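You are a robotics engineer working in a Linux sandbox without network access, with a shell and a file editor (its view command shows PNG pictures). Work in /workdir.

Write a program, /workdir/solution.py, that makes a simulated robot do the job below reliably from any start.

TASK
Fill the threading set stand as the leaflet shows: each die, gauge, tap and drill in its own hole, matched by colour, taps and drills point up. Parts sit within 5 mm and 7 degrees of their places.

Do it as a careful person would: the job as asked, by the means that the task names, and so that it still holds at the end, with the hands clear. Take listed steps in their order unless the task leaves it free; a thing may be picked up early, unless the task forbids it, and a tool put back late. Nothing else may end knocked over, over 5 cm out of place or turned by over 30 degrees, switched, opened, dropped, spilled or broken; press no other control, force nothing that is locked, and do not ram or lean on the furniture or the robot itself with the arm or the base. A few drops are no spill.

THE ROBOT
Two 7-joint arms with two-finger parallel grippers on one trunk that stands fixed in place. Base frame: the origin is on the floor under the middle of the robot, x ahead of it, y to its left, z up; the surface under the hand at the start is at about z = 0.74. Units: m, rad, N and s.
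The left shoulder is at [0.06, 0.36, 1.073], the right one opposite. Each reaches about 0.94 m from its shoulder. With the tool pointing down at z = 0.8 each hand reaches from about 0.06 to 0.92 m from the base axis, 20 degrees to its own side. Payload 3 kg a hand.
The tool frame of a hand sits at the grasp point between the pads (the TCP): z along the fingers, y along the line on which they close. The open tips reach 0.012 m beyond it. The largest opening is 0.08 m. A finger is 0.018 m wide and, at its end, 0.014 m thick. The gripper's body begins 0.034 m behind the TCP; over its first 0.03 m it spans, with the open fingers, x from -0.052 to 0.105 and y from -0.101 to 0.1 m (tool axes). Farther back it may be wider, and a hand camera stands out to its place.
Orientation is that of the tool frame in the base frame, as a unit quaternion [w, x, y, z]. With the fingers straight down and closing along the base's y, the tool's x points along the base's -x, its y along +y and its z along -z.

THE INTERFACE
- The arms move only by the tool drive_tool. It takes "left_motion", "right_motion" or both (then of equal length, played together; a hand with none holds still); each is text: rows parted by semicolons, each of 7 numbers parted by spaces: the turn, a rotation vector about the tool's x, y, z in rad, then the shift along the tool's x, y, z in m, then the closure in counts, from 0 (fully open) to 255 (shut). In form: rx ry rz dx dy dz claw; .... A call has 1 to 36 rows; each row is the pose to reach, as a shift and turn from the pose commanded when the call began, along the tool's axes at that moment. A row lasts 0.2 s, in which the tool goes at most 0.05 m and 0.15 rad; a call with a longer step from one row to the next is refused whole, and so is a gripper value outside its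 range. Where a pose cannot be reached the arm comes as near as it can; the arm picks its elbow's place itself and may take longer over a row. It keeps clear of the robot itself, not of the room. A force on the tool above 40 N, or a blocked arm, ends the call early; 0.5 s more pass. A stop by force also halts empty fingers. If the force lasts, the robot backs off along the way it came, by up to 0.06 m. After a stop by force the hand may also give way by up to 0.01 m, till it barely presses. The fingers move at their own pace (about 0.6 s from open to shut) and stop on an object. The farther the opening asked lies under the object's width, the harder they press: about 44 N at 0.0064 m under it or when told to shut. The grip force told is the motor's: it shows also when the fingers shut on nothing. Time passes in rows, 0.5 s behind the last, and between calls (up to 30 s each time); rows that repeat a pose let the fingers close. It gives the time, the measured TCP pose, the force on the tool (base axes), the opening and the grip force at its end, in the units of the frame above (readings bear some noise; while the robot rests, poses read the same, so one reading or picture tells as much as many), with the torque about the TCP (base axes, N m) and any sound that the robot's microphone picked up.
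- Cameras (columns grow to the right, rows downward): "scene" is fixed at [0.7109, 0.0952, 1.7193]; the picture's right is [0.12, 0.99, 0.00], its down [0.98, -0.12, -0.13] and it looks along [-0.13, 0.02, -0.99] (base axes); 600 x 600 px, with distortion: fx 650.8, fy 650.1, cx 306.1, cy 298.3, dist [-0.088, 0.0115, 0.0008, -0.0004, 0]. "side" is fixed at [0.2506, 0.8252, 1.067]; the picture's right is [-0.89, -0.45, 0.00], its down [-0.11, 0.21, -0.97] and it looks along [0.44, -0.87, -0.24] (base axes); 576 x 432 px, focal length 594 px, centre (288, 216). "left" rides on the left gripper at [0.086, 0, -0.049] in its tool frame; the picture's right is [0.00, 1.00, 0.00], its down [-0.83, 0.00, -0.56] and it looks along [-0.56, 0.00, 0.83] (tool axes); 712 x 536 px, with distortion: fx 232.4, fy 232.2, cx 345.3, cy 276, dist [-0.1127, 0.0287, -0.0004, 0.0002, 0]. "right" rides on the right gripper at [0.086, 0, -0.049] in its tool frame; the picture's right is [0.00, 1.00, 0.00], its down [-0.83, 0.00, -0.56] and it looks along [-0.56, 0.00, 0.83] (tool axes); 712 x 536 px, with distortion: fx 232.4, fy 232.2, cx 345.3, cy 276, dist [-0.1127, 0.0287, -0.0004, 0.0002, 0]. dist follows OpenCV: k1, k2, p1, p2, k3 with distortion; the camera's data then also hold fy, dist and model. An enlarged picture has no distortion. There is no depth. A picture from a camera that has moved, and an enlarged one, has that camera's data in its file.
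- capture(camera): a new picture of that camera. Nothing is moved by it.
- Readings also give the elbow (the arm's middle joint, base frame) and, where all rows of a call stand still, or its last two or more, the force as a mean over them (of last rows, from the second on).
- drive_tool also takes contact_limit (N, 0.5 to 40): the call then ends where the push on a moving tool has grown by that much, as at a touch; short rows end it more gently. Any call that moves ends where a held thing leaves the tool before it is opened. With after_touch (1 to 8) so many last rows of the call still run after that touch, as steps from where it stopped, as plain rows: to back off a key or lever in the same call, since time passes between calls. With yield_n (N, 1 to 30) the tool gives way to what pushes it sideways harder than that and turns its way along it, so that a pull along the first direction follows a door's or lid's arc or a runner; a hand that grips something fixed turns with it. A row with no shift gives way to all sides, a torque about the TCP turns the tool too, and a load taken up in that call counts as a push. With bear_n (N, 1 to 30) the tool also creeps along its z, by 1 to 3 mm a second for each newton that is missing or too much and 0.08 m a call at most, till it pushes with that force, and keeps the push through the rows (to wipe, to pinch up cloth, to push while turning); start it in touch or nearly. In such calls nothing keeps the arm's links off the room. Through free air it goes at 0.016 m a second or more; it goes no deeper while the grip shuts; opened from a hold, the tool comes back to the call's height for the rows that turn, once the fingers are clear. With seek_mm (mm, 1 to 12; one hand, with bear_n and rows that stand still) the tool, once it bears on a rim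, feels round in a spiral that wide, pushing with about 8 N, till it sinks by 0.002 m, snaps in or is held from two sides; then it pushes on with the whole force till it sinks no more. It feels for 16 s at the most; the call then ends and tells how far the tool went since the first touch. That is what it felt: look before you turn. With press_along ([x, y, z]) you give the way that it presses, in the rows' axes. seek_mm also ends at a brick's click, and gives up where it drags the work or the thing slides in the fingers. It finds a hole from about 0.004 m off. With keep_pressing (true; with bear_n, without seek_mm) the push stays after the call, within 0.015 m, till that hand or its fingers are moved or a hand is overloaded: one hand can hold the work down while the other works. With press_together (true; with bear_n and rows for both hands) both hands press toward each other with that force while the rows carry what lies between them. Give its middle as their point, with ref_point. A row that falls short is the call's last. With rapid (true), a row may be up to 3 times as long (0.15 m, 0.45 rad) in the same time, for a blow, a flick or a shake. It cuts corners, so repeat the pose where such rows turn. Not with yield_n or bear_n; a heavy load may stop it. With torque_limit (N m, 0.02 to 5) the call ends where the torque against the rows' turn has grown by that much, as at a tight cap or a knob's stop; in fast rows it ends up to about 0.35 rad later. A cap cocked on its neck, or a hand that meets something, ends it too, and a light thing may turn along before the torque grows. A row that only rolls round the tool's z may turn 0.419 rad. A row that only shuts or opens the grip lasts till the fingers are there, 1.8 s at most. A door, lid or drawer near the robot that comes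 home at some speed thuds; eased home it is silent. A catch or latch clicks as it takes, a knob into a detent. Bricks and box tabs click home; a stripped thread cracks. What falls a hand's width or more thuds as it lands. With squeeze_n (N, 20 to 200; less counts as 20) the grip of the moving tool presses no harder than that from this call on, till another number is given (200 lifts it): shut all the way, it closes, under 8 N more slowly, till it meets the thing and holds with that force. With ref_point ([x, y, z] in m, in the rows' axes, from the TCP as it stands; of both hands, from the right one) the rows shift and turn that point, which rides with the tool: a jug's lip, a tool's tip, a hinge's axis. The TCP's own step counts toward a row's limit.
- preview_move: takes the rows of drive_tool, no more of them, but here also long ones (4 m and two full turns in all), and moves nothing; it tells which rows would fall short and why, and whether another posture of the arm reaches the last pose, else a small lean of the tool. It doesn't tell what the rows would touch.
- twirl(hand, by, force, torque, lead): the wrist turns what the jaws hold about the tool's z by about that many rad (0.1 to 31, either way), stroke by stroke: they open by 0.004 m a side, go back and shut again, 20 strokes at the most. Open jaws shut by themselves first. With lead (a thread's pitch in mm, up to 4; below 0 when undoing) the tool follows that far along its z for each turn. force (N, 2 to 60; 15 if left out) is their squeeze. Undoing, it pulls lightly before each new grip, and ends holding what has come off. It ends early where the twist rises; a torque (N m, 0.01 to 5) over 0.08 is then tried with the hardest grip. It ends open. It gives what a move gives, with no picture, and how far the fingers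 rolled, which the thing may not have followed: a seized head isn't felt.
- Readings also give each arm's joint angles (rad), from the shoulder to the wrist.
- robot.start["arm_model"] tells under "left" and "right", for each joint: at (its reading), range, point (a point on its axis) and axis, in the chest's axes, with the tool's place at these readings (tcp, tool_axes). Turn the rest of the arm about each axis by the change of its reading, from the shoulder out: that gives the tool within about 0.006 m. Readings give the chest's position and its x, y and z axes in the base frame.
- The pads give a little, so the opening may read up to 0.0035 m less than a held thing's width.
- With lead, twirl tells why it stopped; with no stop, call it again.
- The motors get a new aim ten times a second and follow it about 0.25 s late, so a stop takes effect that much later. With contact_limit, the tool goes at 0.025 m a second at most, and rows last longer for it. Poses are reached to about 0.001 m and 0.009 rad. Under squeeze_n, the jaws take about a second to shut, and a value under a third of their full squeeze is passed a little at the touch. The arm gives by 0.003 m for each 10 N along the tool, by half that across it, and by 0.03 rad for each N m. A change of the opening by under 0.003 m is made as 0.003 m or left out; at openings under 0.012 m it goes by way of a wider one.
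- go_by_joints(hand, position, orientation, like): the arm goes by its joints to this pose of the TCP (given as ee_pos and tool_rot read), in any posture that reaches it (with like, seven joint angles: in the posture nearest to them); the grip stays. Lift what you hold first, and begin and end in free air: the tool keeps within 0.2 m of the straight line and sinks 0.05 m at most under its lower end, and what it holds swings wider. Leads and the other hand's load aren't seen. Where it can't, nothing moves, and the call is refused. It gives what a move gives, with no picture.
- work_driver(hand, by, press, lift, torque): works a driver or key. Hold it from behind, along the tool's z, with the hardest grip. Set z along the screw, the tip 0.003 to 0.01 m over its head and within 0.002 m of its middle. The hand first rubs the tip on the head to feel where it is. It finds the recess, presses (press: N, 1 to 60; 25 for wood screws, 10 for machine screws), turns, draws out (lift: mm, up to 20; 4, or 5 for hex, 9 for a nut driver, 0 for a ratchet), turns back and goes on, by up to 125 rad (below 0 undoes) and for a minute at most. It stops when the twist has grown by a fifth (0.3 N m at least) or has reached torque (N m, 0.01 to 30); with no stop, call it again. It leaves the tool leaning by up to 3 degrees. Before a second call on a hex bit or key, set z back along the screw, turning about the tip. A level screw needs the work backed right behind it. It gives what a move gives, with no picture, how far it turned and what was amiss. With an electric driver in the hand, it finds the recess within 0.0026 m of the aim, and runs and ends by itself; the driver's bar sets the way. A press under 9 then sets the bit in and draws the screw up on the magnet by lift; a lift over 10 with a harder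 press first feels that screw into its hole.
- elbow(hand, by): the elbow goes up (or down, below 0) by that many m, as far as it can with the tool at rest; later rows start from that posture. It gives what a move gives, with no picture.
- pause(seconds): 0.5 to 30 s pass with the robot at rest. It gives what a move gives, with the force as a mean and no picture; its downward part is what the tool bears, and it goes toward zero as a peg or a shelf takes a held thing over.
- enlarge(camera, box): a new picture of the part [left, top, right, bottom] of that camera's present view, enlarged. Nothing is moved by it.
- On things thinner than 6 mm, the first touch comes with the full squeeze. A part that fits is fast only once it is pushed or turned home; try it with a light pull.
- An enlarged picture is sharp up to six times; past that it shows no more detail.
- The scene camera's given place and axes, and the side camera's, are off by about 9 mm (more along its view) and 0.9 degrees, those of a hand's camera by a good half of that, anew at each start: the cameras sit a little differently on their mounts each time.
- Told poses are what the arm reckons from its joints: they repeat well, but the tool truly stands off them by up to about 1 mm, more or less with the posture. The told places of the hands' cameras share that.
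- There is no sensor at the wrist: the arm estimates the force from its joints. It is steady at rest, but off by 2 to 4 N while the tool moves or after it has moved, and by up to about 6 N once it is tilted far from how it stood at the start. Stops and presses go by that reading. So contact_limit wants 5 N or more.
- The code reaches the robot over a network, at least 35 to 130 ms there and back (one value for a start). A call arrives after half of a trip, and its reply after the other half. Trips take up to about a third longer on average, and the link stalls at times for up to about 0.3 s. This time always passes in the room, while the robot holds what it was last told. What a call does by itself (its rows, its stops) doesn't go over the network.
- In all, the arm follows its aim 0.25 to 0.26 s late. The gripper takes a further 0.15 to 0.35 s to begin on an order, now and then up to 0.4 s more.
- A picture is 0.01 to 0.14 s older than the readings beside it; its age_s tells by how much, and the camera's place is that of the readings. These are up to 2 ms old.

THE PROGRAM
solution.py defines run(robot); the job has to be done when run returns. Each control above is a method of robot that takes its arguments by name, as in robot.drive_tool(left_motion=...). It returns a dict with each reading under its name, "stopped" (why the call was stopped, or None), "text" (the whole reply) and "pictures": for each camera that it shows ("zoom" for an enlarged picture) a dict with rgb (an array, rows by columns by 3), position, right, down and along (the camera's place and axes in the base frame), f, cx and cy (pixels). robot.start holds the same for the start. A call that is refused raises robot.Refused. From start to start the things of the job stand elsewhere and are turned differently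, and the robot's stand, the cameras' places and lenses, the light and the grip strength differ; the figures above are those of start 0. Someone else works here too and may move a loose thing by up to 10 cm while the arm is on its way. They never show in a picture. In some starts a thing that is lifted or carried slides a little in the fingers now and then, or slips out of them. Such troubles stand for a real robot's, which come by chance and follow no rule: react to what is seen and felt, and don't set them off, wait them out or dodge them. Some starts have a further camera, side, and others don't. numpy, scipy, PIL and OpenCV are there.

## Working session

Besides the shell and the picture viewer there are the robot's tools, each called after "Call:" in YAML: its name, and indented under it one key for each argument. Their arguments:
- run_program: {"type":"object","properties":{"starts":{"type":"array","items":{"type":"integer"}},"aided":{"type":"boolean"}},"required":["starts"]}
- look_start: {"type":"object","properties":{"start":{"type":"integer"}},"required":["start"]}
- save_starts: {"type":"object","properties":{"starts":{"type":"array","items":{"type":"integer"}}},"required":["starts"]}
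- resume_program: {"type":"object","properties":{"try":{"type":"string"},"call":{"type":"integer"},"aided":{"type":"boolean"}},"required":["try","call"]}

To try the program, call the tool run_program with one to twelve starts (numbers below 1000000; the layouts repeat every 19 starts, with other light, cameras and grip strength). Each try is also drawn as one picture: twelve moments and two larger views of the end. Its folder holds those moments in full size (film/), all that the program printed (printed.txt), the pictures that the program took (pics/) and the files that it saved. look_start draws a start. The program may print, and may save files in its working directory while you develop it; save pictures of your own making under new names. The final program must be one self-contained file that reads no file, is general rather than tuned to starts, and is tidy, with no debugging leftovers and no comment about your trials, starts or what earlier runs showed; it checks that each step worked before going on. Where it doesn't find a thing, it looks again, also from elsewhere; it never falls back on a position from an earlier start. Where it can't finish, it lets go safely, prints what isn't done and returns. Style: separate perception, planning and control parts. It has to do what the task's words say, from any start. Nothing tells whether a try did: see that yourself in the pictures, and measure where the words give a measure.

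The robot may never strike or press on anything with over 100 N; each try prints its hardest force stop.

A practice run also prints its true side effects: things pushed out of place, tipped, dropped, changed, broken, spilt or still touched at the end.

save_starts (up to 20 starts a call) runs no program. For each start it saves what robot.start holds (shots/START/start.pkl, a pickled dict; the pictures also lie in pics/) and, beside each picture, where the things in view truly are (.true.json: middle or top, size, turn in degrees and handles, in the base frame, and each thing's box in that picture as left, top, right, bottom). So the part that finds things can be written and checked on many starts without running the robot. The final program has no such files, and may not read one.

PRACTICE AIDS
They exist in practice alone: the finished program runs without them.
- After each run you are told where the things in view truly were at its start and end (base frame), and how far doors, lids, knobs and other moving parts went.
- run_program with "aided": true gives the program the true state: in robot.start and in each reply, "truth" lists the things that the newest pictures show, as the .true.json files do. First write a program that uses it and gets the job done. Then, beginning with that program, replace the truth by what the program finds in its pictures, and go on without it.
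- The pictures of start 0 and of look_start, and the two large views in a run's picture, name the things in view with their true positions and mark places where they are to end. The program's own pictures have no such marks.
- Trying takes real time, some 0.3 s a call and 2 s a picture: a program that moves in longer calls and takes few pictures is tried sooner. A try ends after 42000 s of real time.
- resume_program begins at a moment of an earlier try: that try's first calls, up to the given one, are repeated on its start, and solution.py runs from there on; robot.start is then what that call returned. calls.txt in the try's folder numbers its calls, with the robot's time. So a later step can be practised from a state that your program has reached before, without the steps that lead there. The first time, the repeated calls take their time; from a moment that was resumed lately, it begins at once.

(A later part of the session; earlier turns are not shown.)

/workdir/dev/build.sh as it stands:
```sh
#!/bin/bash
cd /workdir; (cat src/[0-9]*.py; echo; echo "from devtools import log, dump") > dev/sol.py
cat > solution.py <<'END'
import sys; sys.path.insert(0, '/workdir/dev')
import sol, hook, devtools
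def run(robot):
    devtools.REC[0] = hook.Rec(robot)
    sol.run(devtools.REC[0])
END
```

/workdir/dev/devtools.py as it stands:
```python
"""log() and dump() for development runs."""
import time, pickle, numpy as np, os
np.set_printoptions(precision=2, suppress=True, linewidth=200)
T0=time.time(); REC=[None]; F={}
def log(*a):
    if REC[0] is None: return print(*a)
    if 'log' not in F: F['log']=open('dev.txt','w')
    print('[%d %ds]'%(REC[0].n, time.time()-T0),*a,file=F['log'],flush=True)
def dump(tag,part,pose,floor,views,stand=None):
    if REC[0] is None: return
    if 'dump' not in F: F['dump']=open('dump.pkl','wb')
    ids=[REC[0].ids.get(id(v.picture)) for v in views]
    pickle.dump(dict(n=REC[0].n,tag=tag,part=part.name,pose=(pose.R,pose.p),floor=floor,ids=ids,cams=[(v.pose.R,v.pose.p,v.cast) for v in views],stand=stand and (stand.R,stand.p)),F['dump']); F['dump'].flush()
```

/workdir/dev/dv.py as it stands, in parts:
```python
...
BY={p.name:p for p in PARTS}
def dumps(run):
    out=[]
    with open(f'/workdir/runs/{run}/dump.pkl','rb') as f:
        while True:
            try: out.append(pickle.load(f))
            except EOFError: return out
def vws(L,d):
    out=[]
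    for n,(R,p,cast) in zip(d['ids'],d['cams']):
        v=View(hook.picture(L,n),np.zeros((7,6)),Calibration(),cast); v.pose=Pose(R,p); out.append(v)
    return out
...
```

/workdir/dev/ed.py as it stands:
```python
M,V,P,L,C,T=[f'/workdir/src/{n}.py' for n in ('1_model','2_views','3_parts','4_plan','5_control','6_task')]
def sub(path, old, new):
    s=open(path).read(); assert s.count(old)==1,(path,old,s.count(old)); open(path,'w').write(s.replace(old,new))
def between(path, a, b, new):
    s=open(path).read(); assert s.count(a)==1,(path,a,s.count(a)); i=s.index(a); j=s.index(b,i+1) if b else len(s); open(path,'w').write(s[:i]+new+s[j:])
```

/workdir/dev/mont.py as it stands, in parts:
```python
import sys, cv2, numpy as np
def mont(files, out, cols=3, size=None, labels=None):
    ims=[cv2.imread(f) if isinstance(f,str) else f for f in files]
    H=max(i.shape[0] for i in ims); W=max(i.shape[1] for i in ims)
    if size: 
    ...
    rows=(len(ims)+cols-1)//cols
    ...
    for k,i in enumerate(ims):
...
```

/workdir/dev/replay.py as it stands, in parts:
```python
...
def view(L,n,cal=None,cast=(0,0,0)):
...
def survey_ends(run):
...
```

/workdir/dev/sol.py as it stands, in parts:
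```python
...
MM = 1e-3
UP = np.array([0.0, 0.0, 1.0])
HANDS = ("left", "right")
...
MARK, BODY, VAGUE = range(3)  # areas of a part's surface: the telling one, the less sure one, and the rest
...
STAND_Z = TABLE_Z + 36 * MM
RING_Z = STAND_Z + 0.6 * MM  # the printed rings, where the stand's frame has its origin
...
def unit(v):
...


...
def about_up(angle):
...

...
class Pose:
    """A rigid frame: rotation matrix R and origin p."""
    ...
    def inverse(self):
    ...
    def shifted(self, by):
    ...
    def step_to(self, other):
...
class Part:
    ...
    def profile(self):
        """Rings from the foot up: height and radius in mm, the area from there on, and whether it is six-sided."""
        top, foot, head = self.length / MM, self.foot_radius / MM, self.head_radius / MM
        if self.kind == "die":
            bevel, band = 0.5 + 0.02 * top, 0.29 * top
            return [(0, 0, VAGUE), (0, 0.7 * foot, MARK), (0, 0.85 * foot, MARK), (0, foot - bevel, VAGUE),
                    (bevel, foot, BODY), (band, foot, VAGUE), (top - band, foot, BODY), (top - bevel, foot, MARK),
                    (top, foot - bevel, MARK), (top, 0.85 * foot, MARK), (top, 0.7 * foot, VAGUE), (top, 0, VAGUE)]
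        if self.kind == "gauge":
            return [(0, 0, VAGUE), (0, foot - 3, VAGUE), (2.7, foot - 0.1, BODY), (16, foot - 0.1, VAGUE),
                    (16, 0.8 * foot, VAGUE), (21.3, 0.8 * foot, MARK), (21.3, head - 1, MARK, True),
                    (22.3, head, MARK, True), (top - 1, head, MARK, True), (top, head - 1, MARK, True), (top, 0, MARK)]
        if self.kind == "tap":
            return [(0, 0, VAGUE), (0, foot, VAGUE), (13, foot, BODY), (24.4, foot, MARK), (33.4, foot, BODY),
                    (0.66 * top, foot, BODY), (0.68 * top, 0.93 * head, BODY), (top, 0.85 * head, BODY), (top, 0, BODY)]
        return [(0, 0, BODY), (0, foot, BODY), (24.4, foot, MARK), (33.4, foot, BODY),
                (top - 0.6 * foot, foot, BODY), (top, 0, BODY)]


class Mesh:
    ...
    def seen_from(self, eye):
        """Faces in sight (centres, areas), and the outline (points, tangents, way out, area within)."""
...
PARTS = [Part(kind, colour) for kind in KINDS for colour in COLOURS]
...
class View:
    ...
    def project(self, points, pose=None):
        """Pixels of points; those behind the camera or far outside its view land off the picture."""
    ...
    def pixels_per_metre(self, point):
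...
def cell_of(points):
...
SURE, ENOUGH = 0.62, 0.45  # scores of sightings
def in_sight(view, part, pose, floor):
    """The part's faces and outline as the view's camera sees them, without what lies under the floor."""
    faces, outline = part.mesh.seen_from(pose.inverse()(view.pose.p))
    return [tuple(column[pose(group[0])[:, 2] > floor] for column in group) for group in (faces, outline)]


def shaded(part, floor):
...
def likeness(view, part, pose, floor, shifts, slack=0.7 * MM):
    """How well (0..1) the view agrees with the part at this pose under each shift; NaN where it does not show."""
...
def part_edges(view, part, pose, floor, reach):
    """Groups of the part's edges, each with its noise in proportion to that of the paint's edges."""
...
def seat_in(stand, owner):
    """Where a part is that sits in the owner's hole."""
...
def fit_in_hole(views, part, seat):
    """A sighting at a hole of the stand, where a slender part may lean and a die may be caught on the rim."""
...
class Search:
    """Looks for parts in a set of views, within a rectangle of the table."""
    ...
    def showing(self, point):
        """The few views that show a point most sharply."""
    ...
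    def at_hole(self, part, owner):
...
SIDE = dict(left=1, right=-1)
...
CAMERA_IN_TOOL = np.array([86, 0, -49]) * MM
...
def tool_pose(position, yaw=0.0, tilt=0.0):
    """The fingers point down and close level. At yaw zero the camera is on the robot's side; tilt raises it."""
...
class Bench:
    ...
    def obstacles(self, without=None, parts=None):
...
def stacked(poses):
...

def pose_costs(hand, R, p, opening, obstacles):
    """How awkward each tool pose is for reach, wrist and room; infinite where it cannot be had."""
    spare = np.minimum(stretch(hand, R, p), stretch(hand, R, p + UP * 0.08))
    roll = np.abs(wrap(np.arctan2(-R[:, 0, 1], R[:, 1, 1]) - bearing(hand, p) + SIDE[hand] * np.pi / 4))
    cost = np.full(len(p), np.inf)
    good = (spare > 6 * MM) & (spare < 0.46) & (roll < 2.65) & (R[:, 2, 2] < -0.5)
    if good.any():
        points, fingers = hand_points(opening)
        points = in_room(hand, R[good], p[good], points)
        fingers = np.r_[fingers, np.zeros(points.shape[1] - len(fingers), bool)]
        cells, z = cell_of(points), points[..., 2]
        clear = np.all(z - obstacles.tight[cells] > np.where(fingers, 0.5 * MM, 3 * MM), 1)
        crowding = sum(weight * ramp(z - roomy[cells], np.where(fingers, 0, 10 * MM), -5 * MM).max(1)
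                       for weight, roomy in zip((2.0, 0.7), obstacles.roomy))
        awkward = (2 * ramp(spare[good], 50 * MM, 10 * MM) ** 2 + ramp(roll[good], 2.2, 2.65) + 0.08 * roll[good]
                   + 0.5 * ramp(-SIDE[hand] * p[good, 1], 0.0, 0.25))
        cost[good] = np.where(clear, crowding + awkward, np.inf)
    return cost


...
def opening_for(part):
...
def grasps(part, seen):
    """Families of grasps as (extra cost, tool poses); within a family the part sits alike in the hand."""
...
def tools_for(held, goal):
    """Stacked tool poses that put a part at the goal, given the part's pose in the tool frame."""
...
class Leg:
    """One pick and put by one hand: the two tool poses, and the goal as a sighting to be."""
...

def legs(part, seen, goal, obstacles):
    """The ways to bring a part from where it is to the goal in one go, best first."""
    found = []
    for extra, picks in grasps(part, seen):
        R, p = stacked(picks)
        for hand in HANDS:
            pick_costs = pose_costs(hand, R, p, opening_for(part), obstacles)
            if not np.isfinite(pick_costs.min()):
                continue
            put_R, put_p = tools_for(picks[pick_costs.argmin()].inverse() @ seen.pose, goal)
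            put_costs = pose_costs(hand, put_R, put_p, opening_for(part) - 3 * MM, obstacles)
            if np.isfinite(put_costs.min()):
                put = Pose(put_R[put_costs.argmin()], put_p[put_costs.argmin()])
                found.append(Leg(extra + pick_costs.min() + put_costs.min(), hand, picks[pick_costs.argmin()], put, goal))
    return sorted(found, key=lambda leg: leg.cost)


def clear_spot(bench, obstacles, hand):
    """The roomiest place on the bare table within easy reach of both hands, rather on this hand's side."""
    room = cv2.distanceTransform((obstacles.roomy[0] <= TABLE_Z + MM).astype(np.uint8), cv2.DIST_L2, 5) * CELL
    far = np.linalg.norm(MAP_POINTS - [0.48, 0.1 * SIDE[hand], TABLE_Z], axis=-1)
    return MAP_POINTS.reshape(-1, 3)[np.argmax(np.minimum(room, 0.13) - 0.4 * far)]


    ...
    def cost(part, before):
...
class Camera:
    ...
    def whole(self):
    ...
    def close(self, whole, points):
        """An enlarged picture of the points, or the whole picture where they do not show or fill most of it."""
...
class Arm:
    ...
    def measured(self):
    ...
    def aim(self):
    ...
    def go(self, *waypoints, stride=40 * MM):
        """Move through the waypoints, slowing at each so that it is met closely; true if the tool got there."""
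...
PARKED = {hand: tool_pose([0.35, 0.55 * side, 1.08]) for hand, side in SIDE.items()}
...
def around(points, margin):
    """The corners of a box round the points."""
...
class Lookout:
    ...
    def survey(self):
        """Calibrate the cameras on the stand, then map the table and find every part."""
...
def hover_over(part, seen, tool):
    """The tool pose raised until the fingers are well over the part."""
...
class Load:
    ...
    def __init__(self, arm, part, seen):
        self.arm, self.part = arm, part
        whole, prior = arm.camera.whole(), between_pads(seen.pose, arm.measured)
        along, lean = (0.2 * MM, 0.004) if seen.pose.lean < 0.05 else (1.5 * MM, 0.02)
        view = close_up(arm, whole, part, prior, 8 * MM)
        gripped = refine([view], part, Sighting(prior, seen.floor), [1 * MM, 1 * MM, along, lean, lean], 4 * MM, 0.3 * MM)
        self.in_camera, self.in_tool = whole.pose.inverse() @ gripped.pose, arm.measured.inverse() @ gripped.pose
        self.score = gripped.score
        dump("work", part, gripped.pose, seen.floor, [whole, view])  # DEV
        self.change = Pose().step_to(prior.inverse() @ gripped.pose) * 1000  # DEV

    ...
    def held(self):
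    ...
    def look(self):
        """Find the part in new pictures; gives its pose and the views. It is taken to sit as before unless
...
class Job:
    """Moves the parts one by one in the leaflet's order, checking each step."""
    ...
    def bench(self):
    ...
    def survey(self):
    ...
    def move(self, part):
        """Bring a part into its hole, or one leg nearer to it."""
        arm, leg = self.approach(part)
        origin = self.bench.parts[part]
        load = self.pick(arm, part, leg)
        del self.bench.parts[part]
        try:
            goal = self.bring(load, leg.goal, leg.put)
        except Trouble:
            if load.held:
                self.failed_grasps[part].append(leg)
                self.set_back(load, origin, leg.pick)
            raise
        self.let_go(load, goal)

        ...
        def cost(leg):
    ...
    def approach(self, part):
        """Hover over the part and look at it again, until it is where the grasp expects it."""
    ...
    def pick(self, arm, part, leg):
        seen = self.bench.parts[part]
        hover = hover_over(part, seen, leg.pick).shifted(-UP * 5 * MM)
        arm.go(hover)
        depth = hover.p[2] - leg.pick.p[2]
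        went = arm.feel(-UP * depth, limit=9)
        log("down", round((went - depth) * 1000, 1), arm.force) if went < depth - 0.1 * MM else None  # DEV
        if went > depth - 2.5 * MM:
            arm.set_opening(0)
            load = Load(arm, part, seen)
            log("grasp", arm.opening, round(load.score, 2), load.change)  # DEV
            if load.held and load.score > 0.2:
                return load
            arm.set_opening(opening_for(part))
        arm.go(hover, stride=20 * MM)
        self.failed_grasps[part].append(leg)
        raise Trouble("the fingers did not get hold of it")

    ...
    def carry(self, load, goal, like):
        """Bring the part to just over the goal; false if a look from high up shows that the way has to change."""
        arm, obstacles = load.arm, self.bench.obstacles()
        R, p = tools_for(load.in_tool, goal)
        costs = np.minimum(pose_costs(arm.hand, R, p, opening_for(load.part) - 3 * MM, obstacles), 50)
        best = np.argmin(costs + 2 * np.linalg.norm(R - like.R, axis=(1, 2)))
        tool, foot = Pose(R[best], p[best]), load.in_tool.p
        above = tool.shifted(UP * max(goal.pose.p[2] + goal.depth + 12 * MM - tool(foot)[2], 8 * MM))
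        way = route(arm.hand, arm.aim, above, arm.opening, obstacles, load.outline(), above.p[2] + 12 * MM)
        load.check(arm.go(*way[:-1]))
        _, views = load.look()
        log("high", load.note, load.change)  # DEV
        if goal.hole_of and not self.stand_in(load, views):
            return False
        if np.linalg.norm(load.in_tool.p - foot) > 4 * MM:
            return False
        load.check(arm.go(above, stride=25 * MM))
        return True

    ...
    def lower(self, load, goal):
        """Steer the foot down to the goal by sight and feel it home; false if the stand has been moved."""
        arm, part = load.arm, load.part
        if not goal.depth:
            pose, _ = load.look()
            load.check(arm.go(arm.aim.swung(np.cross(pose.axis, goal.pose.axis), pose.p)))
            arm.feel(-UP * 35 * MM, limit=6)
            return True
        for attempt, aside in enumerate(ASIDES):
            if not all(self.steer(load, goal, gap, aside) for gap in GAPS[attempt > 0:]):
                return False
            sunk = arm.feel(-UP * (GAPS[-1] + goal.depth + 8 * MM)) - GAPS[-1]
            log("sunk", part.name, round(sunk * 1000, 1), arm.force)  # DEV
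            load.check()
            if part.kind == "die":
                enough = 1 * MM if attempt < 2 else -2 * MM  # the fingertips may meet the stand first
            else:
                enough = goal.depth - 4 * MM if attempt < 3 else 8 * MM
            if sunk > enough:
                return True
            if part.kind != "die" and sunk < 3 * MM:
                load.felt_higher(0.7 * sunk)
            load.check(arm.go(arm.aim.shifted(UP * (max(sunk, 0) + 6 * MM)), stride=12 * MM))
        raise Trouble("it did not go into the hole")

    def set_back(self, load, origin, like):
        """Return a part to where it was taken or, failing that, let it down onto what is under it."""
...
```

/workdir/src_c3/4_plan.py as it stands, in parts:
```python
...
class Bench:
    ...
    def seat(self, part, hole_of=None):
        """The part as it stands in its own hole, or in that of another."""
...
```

View /workdir/v/a.png

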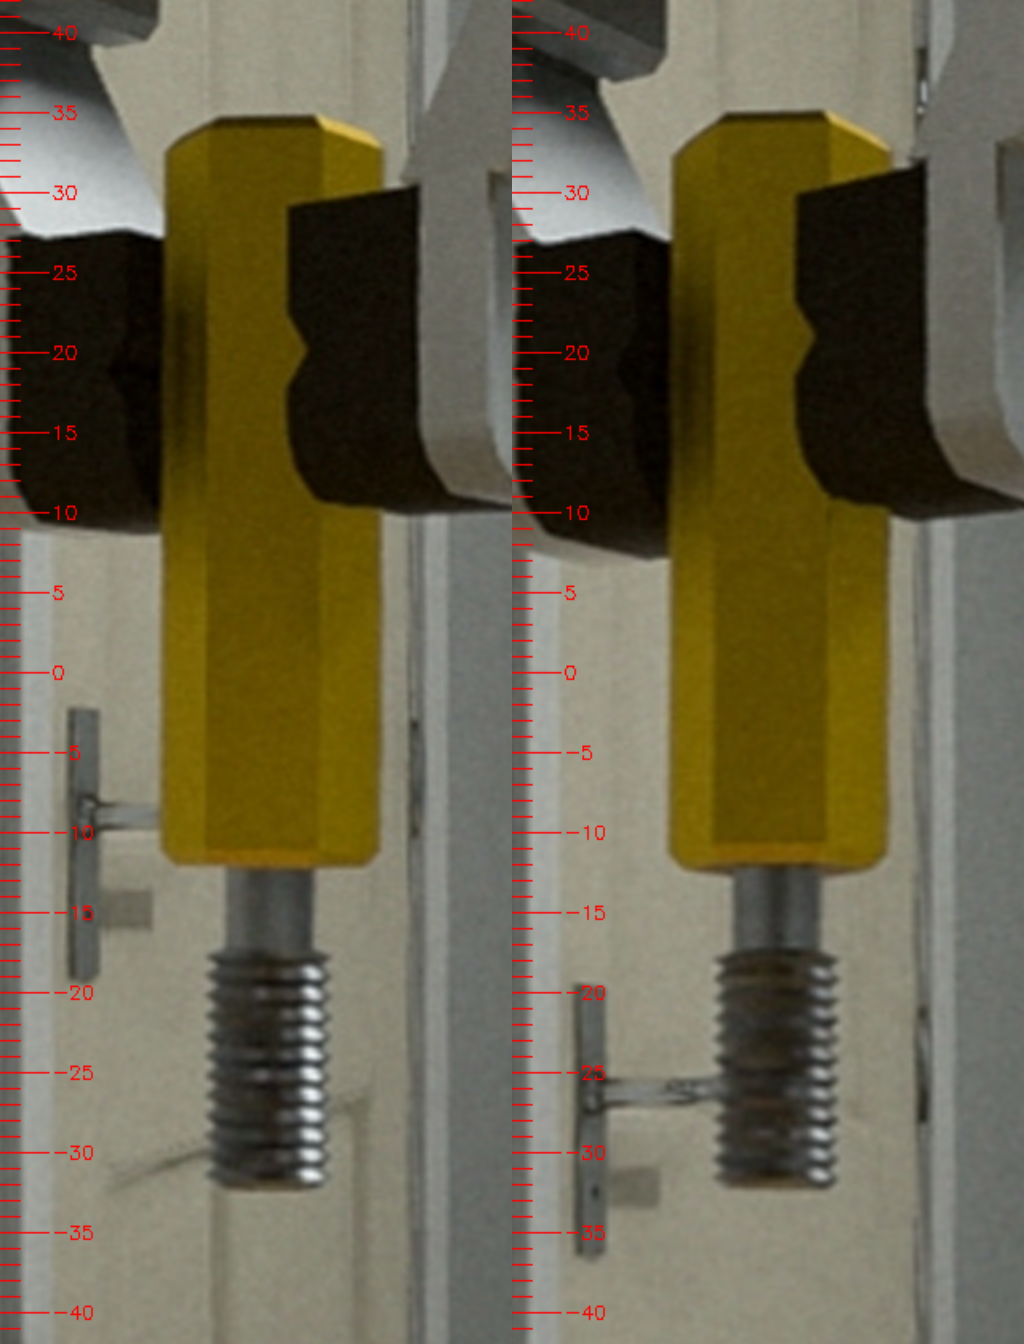

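```bash
cd /workdir/dev && cat > e4.py <<'EOF'
from ed import *
between(M, "            return [(0, 0, VAGUE), (0, foot - 3, VAGUE)", '        if self.kind == "tap":', '''            return [(0, 0, VAGUE), (0, foot - 0.1, VAGUE), (2, foot - 0.1, BODY), (15, foot - 0.1, VAGUE),
                    (15, 0.7 * foot, VAGUE), (20, 0.7 * foot, MARK), (20, head - 1, MARK, True),
                    (21, head, MARK, True), (top - 1, head, MARK, True), (top, head - 1, MARK, True), (top, 0, MARK)]
''')
EOF
python3 e4.py && bash build.sh && cd .. && cat > solution.py <<'EOF'
import sys; sys.path.insert(0, '/workdir/dev')
import sol, hook, devtools, pickle
from sol import *
def run(robot):
    robot = devtools.REC[0] = hook.Rec(robot)
    job = Job(robot); job.survey(); out = []
    for part in PARTS:
        if part.name not in ('green gauge', 'yellow tap', 'green tap', 'red tap', 'yellow drill', 'green drill', 'red die'): continue
        try:
            arm, leg = job.approach(part)
        except NoWay:
            continue
        origin = job.bench.parts[part]
        load = job.pick(arm, part, leg); del job.bench.parts[part]
        arm.go(arm.aim.shifted(UP * 0.03), stride=12 * MM)
        arm.go(arm.aim.shifted(UP * (1.06 - arm.aim.p[2])))
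        s = SIDE[arm.hand]; other = job.arms['right' if s > 0 else 'left']
        tilt = np.arcsin(leg.pick.R[2, 0])
        arm.go(tool_pose([0.55, 0.1 * s, 1.08 if part.kind != 'drill' else 1.13], s * (-np.pi / 2 + 0.3), tilt))
        pose, _ = load.look(); log(load.note, load.change)
        target = pose(UP * min(0.018, part.length / 2))
        t = tool_pose([0, 0, 0], s * (np.pi / 2 - 0.3), -0.6)
        d = about_up(s * (np.pi / 2 - 0.3))[:, 0]
        other.claw = 0
        ok = other.go(t.shifted(target - d * 0.17 - t(CAMERA_IN_TOOL)))
        v = other.camera.close(other.camera.whole(), around(target, 0.022))
        dump('side', part, pose, 0, [v]); log('side', ok)
        other.go(other.aim.shifted(-d * 0.08)); other.go(PARKED[other.hand])
        job.set_back(load, origin, leg.pick)
        arm.go(hover_over(part, origin, arm.aim), stride=20 * MM)
EOF
```

```text
(no output)
```

Call:
run_program:
  starts: [5]
  aided: true

```text
start 5: the program ran to its end; ended at 385 s after 393 calls; force stops 0; side effects: none; picture: runs/017_start5/film.png
truly, at the start (base frame, m): threading set stand middle [0.617, 0.008, 0.758], turned -17.0 degrees; yellow-banded round die middle [0.463, -0.188, 0.77], turned -95.0 degrees; thread plug gauge middle [0.656, 0.205, 0.779], turned -86.0 degrees; yellow-banded thread tap middle [0.634, -0.229, 0.78], turned -95.0 degrees; yellow-banded drill bit middle [0.772, 0.214, 0.798], turned -86.0 degrees; blue-banded round die middle [0.596, 0.227, 0.771], turned -86.0 degrees; thread plug gauge middle [0.576, -0.223, 0.781], turned -95.0 degrees; blue-banded thread tap middle [0.71, 0.262, 0.784], turned -86.0 degrees; blue-banded drill bit middle [0.696, -0.182, 0.802], turned -95.0 degrees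; red-banded round die middle [0.539, 0.223, 0.773], turned -86.0 degrees; thread plug gauge middle [0.581, -0.172, 0.783], turned -95.0 degrees; red-banded thread tap middle [0.714, 0.21, 0.788], turned -86.0 degrees; red-banded drill bit middle [0.692, -0.234, 0.81], turned -95.0 degrees; green-banded round die middle [0.521, -0.193, 0.775], turned -95.0 degrees; thread plug gauge middle [0.652, 0.257, 0.785], turned -86.0 degrees; green-banded thread tap middle [0.639, -0.177, 0.795], turned -95.0 degrees
truly, at the end (base frame, m): threading set stand middle [0.617, 0.008, 0.758], turned -17.0 degrees; yellow-banded round die middle [0.463, -0.187, 0.77], turned -95.0 degrees; thread plug gauge middle [0.656, 0.206, 0.779], turned -86.0 degrees; yellow-banded thread tap middle [0.634, -0.228, 0.78], turned -97.0 degrees; yellow-banded drill bit middle [0.772, 0.214, 0.798], turned -85.0 degrees; blue-banded round die middle [0.596, 0.227, 0.771], turned -86.0 degrees; thread plug gauge middle [0.576, -0.223, 0.781], turned -95.0 degrees; blue-banded thread tap middle [0.71, 0.262, 0.784], turned -86.0 degrees; blue-banded drill bit middle [0.696, -0.182, 0.802], turned -95.0 degrees; red-banded round die middle [0.539, 0.224, 0.773], turned -85.0 degrees; thread plug gauge middle [0.581, -0.172, 0.783], turned -95.0 degrees; red-banded thread tap middle [0.713, 0.21, 0.788], turned -87.0 degrees; red-banded drill bit middle [0.692, -0.233, 0.81], turned -95.0 degrees; green-banded round die middle [0.521, -0.192, 0.775], turned -95.0 degrees; thread plug gauge middle [0.653, 0.258, 0.785], turned -86.0 degrees; green-banded thread tap middle [0.638, -0.176, 0.795], turned -95.0 degrees
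```

```bash
cd /workdir/dev && bash build.sh && grep -E "leg|hover|grasp|sunk|side|STOP|^\[[0-9]+ [0-9]+s\] \(" ../runs/017_start5/dev.txt | cut -c1-110; cat > t35.py <<'EOF'
from replay import *
import dv
from mont import mont
run='017_start5'; L=hook.load('/workdir/runs/'+run); ims=[]; labs=[]
for d in dv.dumps(run):
    if d['tag']!='side': continue
    v=dv.vws(L,d)[0]; P=Pose(*d['pose']); c=P.p; dd=unit((c-v.pose.p)*[1,1,0]); s=np.cross(UP,dd)
    zs=np.arange(40,-6,-0.05)*MM; ys=np.arange(-13,13,0.05)*MM+(10*MM if 'die' in d['part'] else 0)
    px=v.project(c+zs[:,None,None]*P.axis+ys[None,:,None]*s).astype(np.float32)
    im=cv2.remap(v.rgb[:,:,::-1].copy(),px,None,cv2.INTER_CUBIC); im=np.uint8(np.clip(im*1.5,0,255))
    for k in range(0,len(zs),20):
        cv2.line(im,(0,k),(30 if k%100==0 else 12,k),(0,0,255),1)
        if k%100==0: cv2.putText(im,'%d'%round(zs[k]*1000),(32,k+4),0,0.5,(0,0,255))
    cv2.line(im,(260,800),(260,900),(0,0,255),1)
    print(d['part'],v.pose.p-c); ims.append(im); labs.append(d['part'])
mont(ims,'/workdir/v/a.png',4,None,labs)
EOF
python3 t35.py
```

```text
[82 68s] leg red die left 0.3 tilt 0 
[86 72s] hover 0.95 [-0.07  0.11  0.05 -0.39  0.42 -0.  ]
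[91 76s] grasp 0.0371 0.92 [ 0.38 -0.4   0.13  0.36 -5.35  0.  ]
[96 83s] (0.88 0.88 0.1) [ 0.17  0.1   0.02  1.05 -8.14 -0.  ]
[99 88s] side True
[116 105s] sunk red die 0.9 [-0.7  1.5  0.2]
[124 111s] sunk red die 0.0 [0.2 1.7 0. ]
[132 118s] sunk red die -0.0 [ 0.3 -1.3  0.3]
[135 120s] leg green gauge left 0.8 tilt 0 
[139 124s] hover 0.97 [ 0.47 -0.44 -0.14 -1.45  0.17 -4.58]
[144 128s] grasp 0.0201 0.97 [ 0.04 -0.03 -0.27  0.7  -2.45 15.75]
[150 136s] (0.97 0.97 0.2) [-0.16 -0.07 -0.02 -1.24  0.19  0.51]
[153 142s] side True
[174 163s] sunk green gauge 20.0 [ 1.1 -0.4  0.7]
[180 168s] leg yellow tap right 1.8 tilt -10 
[183 171s] hover 0.85 [ 0.84 -0.19  0.02  0.03  0.12  0.  ]
[188 175s] grasp 0.008 0.91 [ 0.24  0.07  0.12 -1.64 -1.45  0.  ]
[194 182s] (0.90 0.88 0.1) [-0.11 -0.02  0.07 -1.91  0.79 -0.  ]
[197 186s] side True
[218 206s] sunk yellow tap 23.9 [-1.3  0.2  3.2]
[224 214s] leg red tap left 0.6 tilt 0 
[227 217s] hover 0.82 [-0.06 -0.07  0.02  0.22  0.15  0.  ]
[232 221s] grasp 0.0112 0.82 [ 0.36  0.03  0.02  2.01 -0.4   0.  ]
[238 230s] (0.85 0.85 0.0) [ 0.    0.09  0.03  3.73 -0.58 -0.  ]
[241 235s] side True
[262 258s] sunk red tap 19.7 [0.1 0.7 0.9]
[267 264s] leg green tap right 0.5 tilt 0 
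[271 268s] hover 0.77 [-0.01 -0.22  0.03  0.07 -0.21 -0.  ]
[276 272s] grasp 0.016 0.84 [ 0.25 -0.06 -0.13  2.06 -2.69  0.  ]
[282 280s] (0.85 0.86 0.4) [ 0.16 -0.13 -0.32  1.46 -3.59  0.  ]
[285 284s] side True
[306 304s] sunk green tap 21.7 [-2.   0.6  2.4]
[312 311s] leg yellow drill left 1.2 tilt 10 
[315 314s] hover 0.82 [-0.31 -0.11  0.01 -0.48  0.57  0.  ]
[320 318s] grasp 0.0068 0.85 [ 0.32  0.19 -0.05 -0.66 -3.23 -0.  ]
[326 324s] (0.88 0.87 0.2) [ 0.24  0.17 -0.2   1.86 -5.48 -0.  ]
[329 328s] side True
[350 350s] sunk yellow drill 21.7 [0.6 0.3 1.1]
[353 355s] leg green drill left 0.0 tilt 0 
[356 358s] hover 0.81 [-0.25 -0.17  0.02 -0.02  0.44  0.  ]
[361 362s] grasp 0.0136 0.84 [ 0.02 -0.28 -0.01 -0.48  0.08  0.  ]
[367 369s] (0.80 0.81 0.2) [ 0.19  0.26 -0.01  1.73 -1.83  0.  ]
[370 373s] side True
[391 395s] sunk green drill 22.6 [ 0.  -0.2 -1.2]
red die [-0.05 -0.15  0.  ]
green gauge [-0.05 -0.15  0.01]
yellow tap [-0.05  0.17  0.02]
red tap [-0.05 -0.15  0.01]
green tap [-0.05  0.17  0.02]
yellow drill [-0.05 -0.15  0.01]
green drill [-0.05 -0.15  0.01]
```

View /workdir/v/a.png

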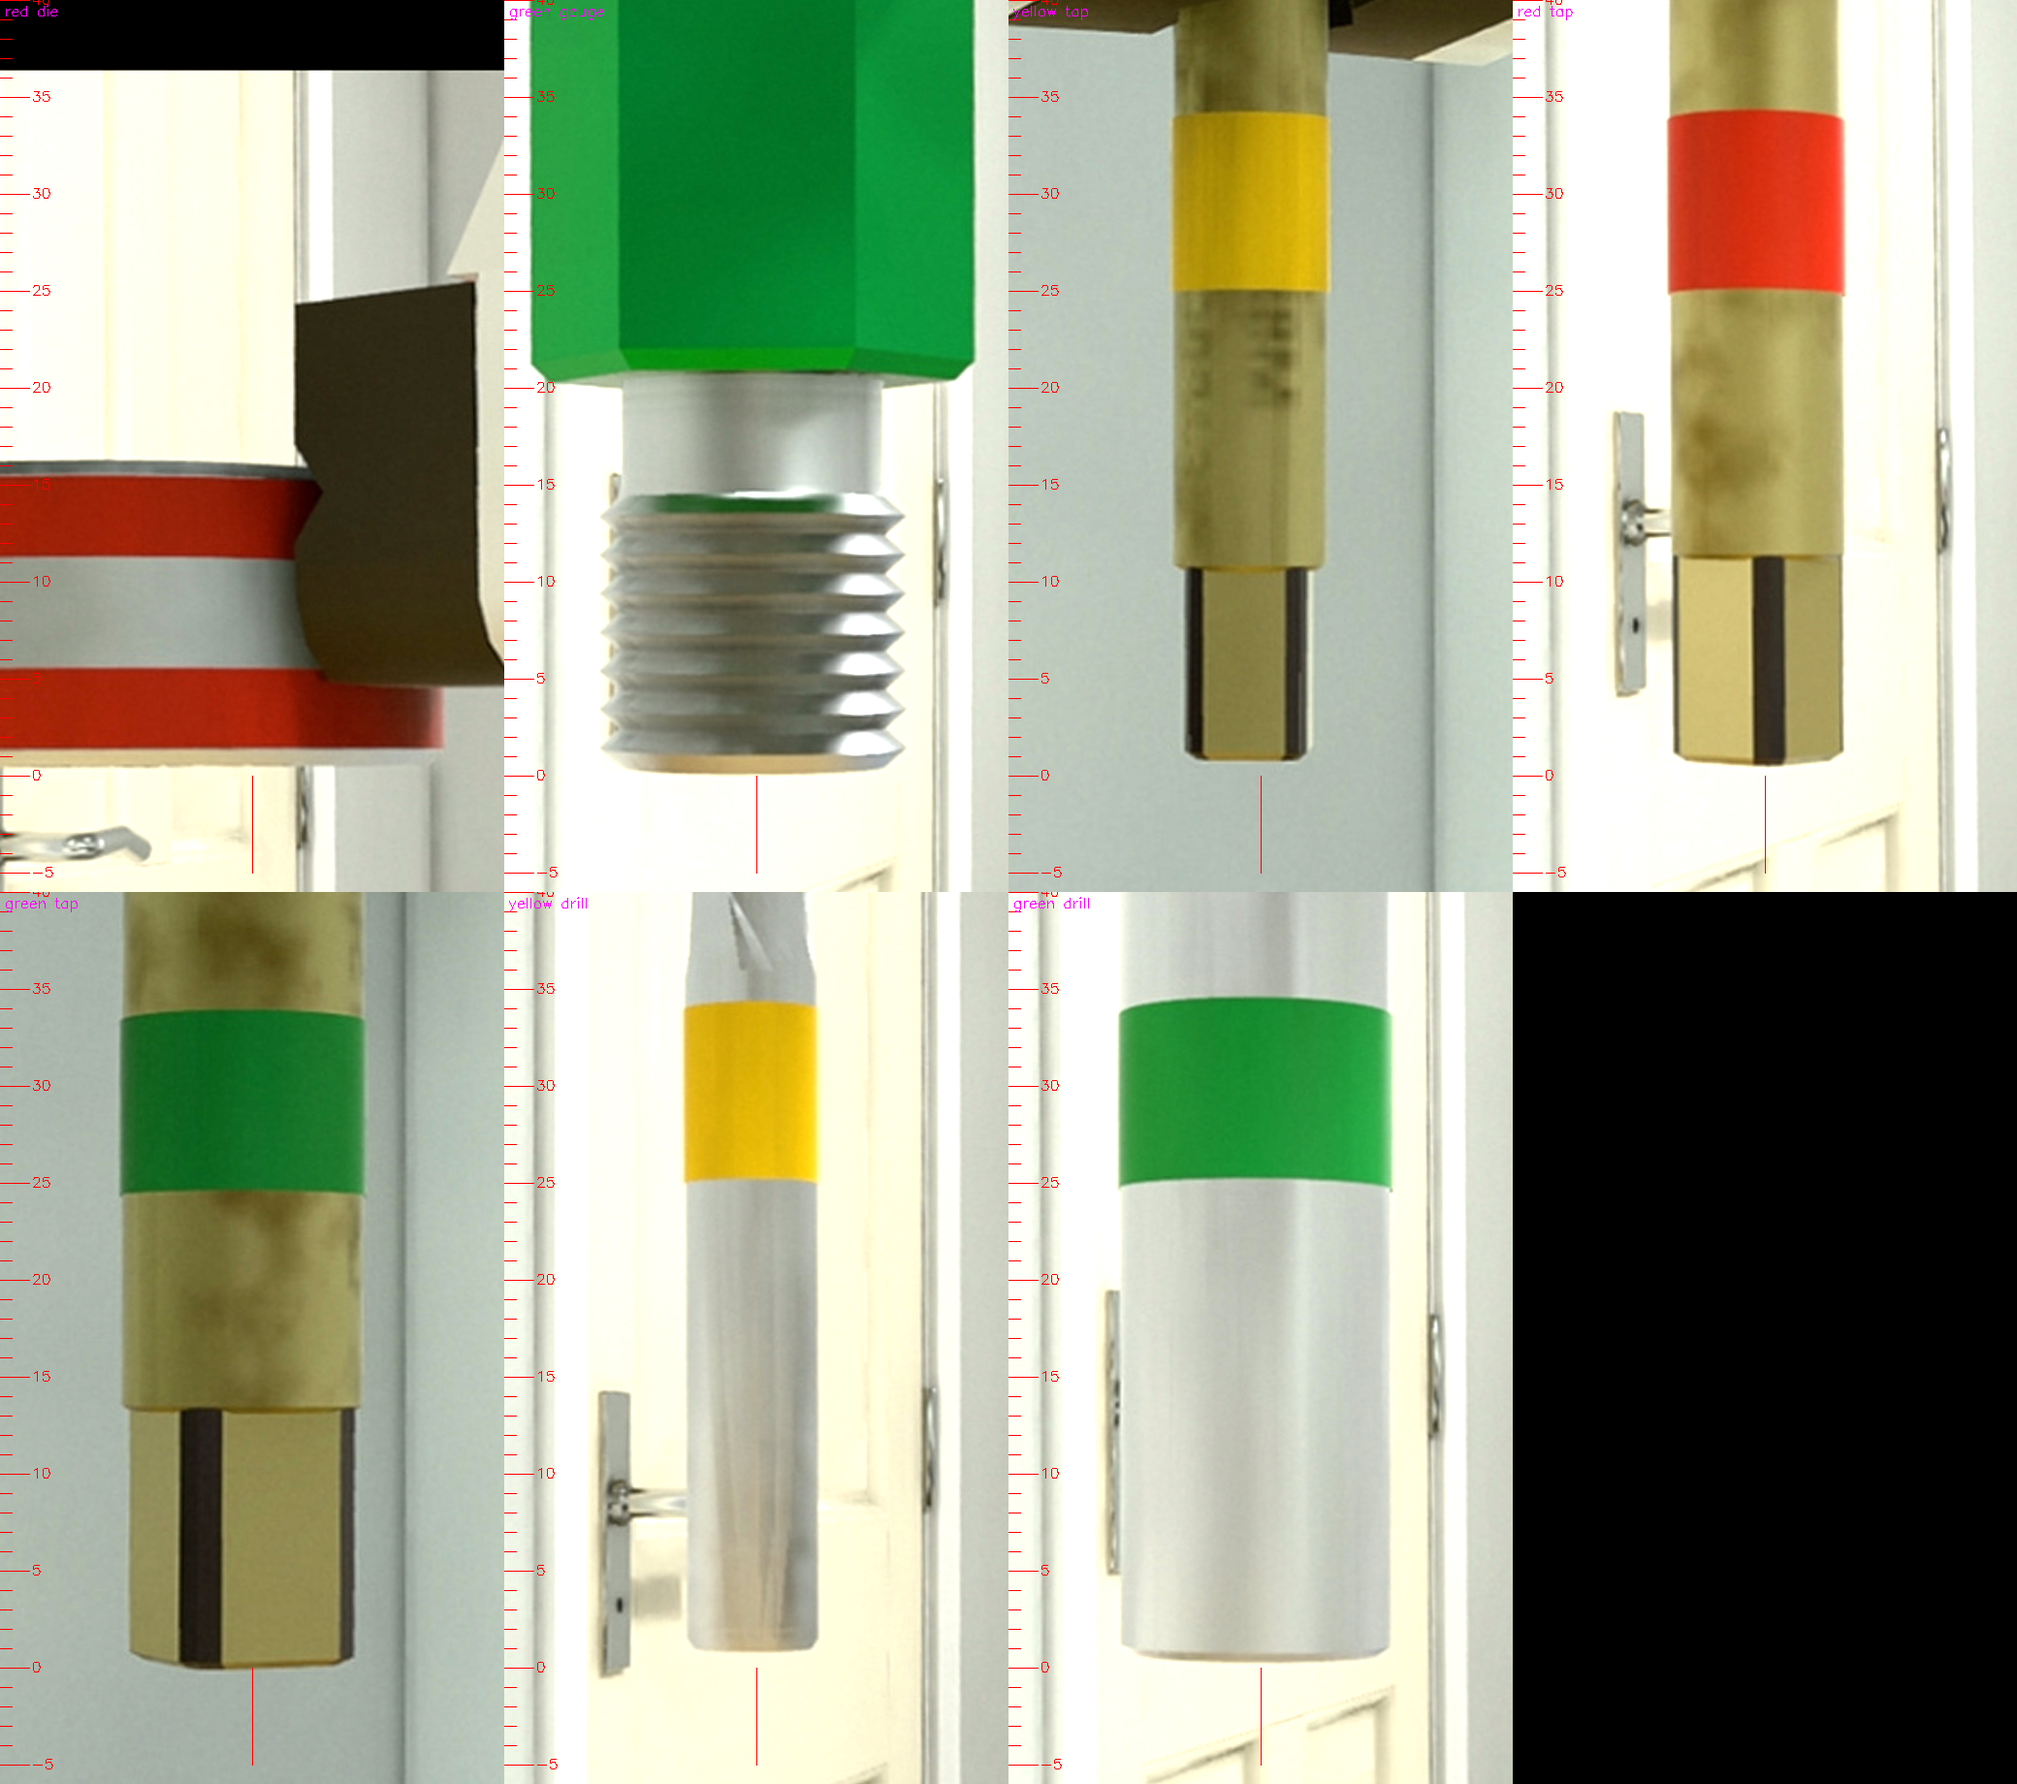

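```bash
cd /workdir/dev && cat > e5.py <<'EOF'
from ed import *
sub(M, "(13, foot, BODY), (24.4, foot, MARK), (33.4, foot, BODY),", "(13, foot, BODY), (24, foot, MARK), (33, foot, BODY),")
sub(M, "        return [(0, 0, BODY), (0, foot, BODY), (24.4, foot, MARK), (33.4, foot, BODY),", "        return [(0, 0, BODY), (0, foot - 0.6, BODY), (0.6, foot, BODY), (24, foot, MARK), (33, foot, BODY),")
sub(P, """    faces, outline = part.mesh.seen_from(pose.inverse()(view.pose.p))
""", """    faces, outline = part.mesh.seen_from(pose.inverse()(view.pose.p))
    if part.kind == "gauge" and floor == STAND_Z:
        floor += 15 * MM  # lower down, its outline runs into the ring of the same colour
""")
sub(L, '''def pose_costs(hand, R, p, opening, obstacles):
    """How awkward each tool pose is for reach, wrist and room; infinite where it cannot be had."""
''', '''def pose_costs(hand, R, p, opening, obstacles, watched):
    """How awkward each tool pose is for reach, wrist, room and the camera's sight of a point of the tool frame;
    infinite where it cannot be had."""
''')
sub(L, '''        cost[good] = np.where(clear, crowding + awkward, np.inf)
''', '''        sight = np.linspace(watched, CAMERA_IN_TOOL, 25)[4:] @ R[good].transpose(0, 2, 1) + p[good, None]
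        blocked = np.any(sight[..., 2] < obstacles.tight[cell_of(sight)], 1)
        cost[good] = np.where(clear, crowding + awkward + blocked, np.inf)
''')
between(L, "def legs(", "def clear_spot(", '''def put_costs(hand, part, held, goal, obstacles):
    """The stacked tool poses that put a held part at the goal, and their costs."""
    R, p = tools_for(held, goal)
    return R, p, pose_costs(hand, R, p, opening_for(part) - 3 * MM, obstacles, held(UP * (goal.depth + 6 * MM)))


def legs(part, seen, goal, obstacles):
    """The ways to bring a part from where it is to the goal in one go, best first."""
    found = []
    for extra, picks in grasps(part, seen):
        paint = picks[0].inverse()(seen.pose(UP * part.paint_height))
        for hand in HANDS:
            to_pick = pose_costs(hand, *stacked(picks), opening_for(part), obstacles, paint)
            if not np.isfinite(to_pick.min()):
                continue
            pick = picks[to_pick.argmin()]
            R, p, to_put = put_costs(hand, part, pick.inverse() @ seen.pose, goal, obstacles)
            if np.isfinite(to_put.min()):
                put = Pose(R[to_put.argmin()], p[to_put.argmin()])
                found.append(Leg(extra + to_pick.min() + to_put.min(), hand, pick, put, goal))
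    return sorted(found, key=lambda leg: leg.cost)


''')
sub(T, '''        R, p = tools_for(load.in_tool, goal)
        costs = np.minimum(pose_costs(arm.hand, R, p, opening_for(load.part) - 3 * MM, obstacles), 50)
        best = np.argmin(costs + 2 * np.linalg.norm(R - like.R, axis=(1, 2)))
''', '''        R, p, costs = put_costs(arm.hand, load.part, load.in_tool, goal, obstacles)
        best = np.argmin(np.minimum(costs, 50) + 2 * np.linalg.norm(R - like.R, axis=(1, 2)))
''')
sub(T, '''        self.in_camera, self.in_tool = whole.pose.inverse() @ gripped.pose, arm.measured.inverse() @ gripped.pose
        self.score = gripped.score
''', '''        pose, self.score = gripped.pose if gripped.score >= ENOUGH else prior, gripped.score
        self.in_camera, self.in_tool = whole.pose.inverse() @ pose, arm.measured.inverse() @ pose
''')
sub(T, "            if load.held and load.score > 0.2:", "            if load.held:")
sub(T, "        if not goal.depth:\n", "        if goal.depth < 2 * MM:\n")
sub(T, '''            if part.kind != "die" and sunk < 3 * MM:''', '''            if part.kind != "die" and sunk < 4 * MM and abs(sunk) > 1.6 * MM:''')
EOF
python3 e5.py && bash build.sh && python3 -c "import sol" && sed -n 385,392p ../runs/015_start1/replies.txt | cut -c1-200; cat > t36.py <<'EOF'
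import dv,sys
from replay import *
run=sys.argv[1]; L=hook.load('/workdir/runs/'+run)
St=Pose(about_up(2.9055),[.63114,.01465,RING_Z])
for d in dv.dumps(run):
    if d['tag']=='placed':
        p=dv.BY[d['part']]; seat=seat_in(St,p); s=fit_in_hole(dv.vws(L,d),p,seat); print(p.name,round(s.score,2),s.hole_of is p,seat.pose.step_to(s.pose)[:5]*1000)
EOF
python3 t36.py 015_start1; python3 t22.py 015_start1 3
```

```text
385 drive_tool {'left_motion': 2} '328.3 [0.645, 0.2002, 0.8475] [-0.3, -1.4, 0.6] 0.0251 ' 
386 drive_tool {'left_motion': 12, 'contact_limit': 9} '331.4 [0.645, 0.1999, 0.8013] [1.0, -0.5, 0.5] 0.0251 ' 
387 drive_tool {'left_motion': 1} '332.6 [0.6452, 0.2001, 0.8013] [1.6, 0.9, 0.3] 0.0121 ' 
388 capture {'camera': 'left'} 'taken' 
389 enlarge {'camera': 'left', 'box': [197, 268, 488, 487]} '2.19 times; it has an f, cx and cy of its own' 
390 drive_tool {'left_motion': 5} '334.4 [0.6453, 0.1999, 0.8297] [0.6, 0.2, -1.2] 0.0121 ' 
391 drive_tool {'left_motion': 10} '337.1 [0.7094, -0.0079, 0.8526] [1.0, 0.2, -0.3] 0.0121 ' 
392 capture {'camera': 'left'} 'taken' 
green die 0.91 True [-0.23  0.32  0.04 15.18 -4.51]
yellow die 0.93 True [  1.72  -1.73   0.04 -24.16  -7.44]
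blue die 0.93 True [  0.83  -0.62   0.03 -16.29  -7.37]
red die 0.93 True [  0.73   0.16   0.02 -10.73  -6.86]
red gauge 0.97 True [-0.09  1.13 -0.03  4.58 -2.84]
blue gauge 0.89 True [-1.25  0.68 -0.1  -1.97 -3.06]
green gauge 0.96 True [ 1.31 -0.53 -0.14 -2.1   0.81]
yellow gauge 0.98 True [ 0.81  0.73 -0.04 17.18  6.81]
blue tap 0.79 True [  1.26  -0.94   0.01 -15.39  -3.59]
green tap 0.8 True [ 0.07 -0.48  0.01 -2.49  2.22]
yellow tap 0.78 True [ -0.4   -0.89  -0.01 -19.24   1.83]
red tap 0.82 True [ 1.1  -1.15  0.01 -8.79 -2.92]
blue drill 0.81 True [ -0.11  -0.04   0.01  20.89 -14.84]
red drill 0.81 True [-0.29 -1.22  0.01  0.4   0.09]
green drill 0.74 True [  0.77  -1.74   0.01 -35.49  -1.15]
yellow drill 0.83 True [  1.16  -0.58   0.02 -26.94 -15.11]
[76, 221, 548, 902]
902 43 miss 0.3 [631.18  13.91 776.6 ] 2.9089 [ 0.01 -5.31 -2.07  1.96  1.93 -6.99] [-0.94  1.63 -0.64 -1.68  6.8  -0.08  0.64]
  score 0.83* 0.89* 0.90* 0.88* 0.98* 0.80* 0.93* 0.92* 0.58* 0.63* 0.68* 0.74* 0.75* 0.64* 0.65* 0.60*
  lean   2.8   4.1   2.4   1.7   1.7   0.6   0.7   0.4   1.5   0.1   0.7   0.5   2.3   0.1   0.2   2.3 
  off    1.3   0.7   0.4   0.4   1.5   1.2   0.2   1.3   1.6   0.1   1.0   0.9   1.4   0.5   0.1   1.8 
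```

```bash
cd /workdir/dev && cat > t37.py <<'EOF'
import sys,dv
from replay import *
from mont import mont
run=sys.argv[1]; L=hook.load('/workdir/runs/'+run); ends=survey_ends(run)
St,V,cal,miss,leaf=survey(L,ends[int(sys.argv[2])]); S=Search(V,St.p[:2]-[.45,.55],St.p[:2]+[.4,.55],St,leaf); ims=[];labs=[]
for name in sys.argv[3:]:
    p=dv.BY[name]; seat=seat_in(St,p); s=S.at_hole(p,p); print(s.score,seat.pose.step_to(s.pose)*1000)
    for w in S.showing(seat.pose(UP*p.paint_height)):
        c=w.project(s.pose(UP*p.paint_height)); h=w.pixels_per_metre(s.pose.p)*(p.foot_radius+8*MM); k=150/h
        A=np.array([[k,0,150-k*c[0]],[0,k,150-k*c[1]]]); im=cv2.warpAffine(w.rgb[:,:,::-1].copy(),A,(300,300),flags=cv2.INTER_CUBIC)
        for (e,_),col in zip(part_edges(w,p,s.pose,s.floor,.4*MM),((0,0,255),(255,0,255),(255,255,0))):
            for q in w.project(s.pose(e.points)): cv2.circle(im,tuple(np.int32((k*(q-c)+150)*16)),16,col,-1,cv2.LINE_AA,4)
        ims.append(im); labs.append('%.2f %.2f'%tuple(likeness(w,p,q,s.floor,np.zeros((1,3)))[0] for q in (s.pose,seat.pose)))
mont(ims,'/workdir/v/a.png',7,None,labs)
EOF
python3 t37.py 015_start1 3 "yellow die" "blue die" "red die"
```

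```text
0.8257393972871903 [  1.19  -0.56   0.07 -16.09 -45.88   0.  ]
0.8868493207100131 [  0.7    0.01   0.12  21.94 -67.71   0.  ]
0.9042437980115174 [  0.35   0.22  -0.01  -5.22 -41.67   0.  ]
```

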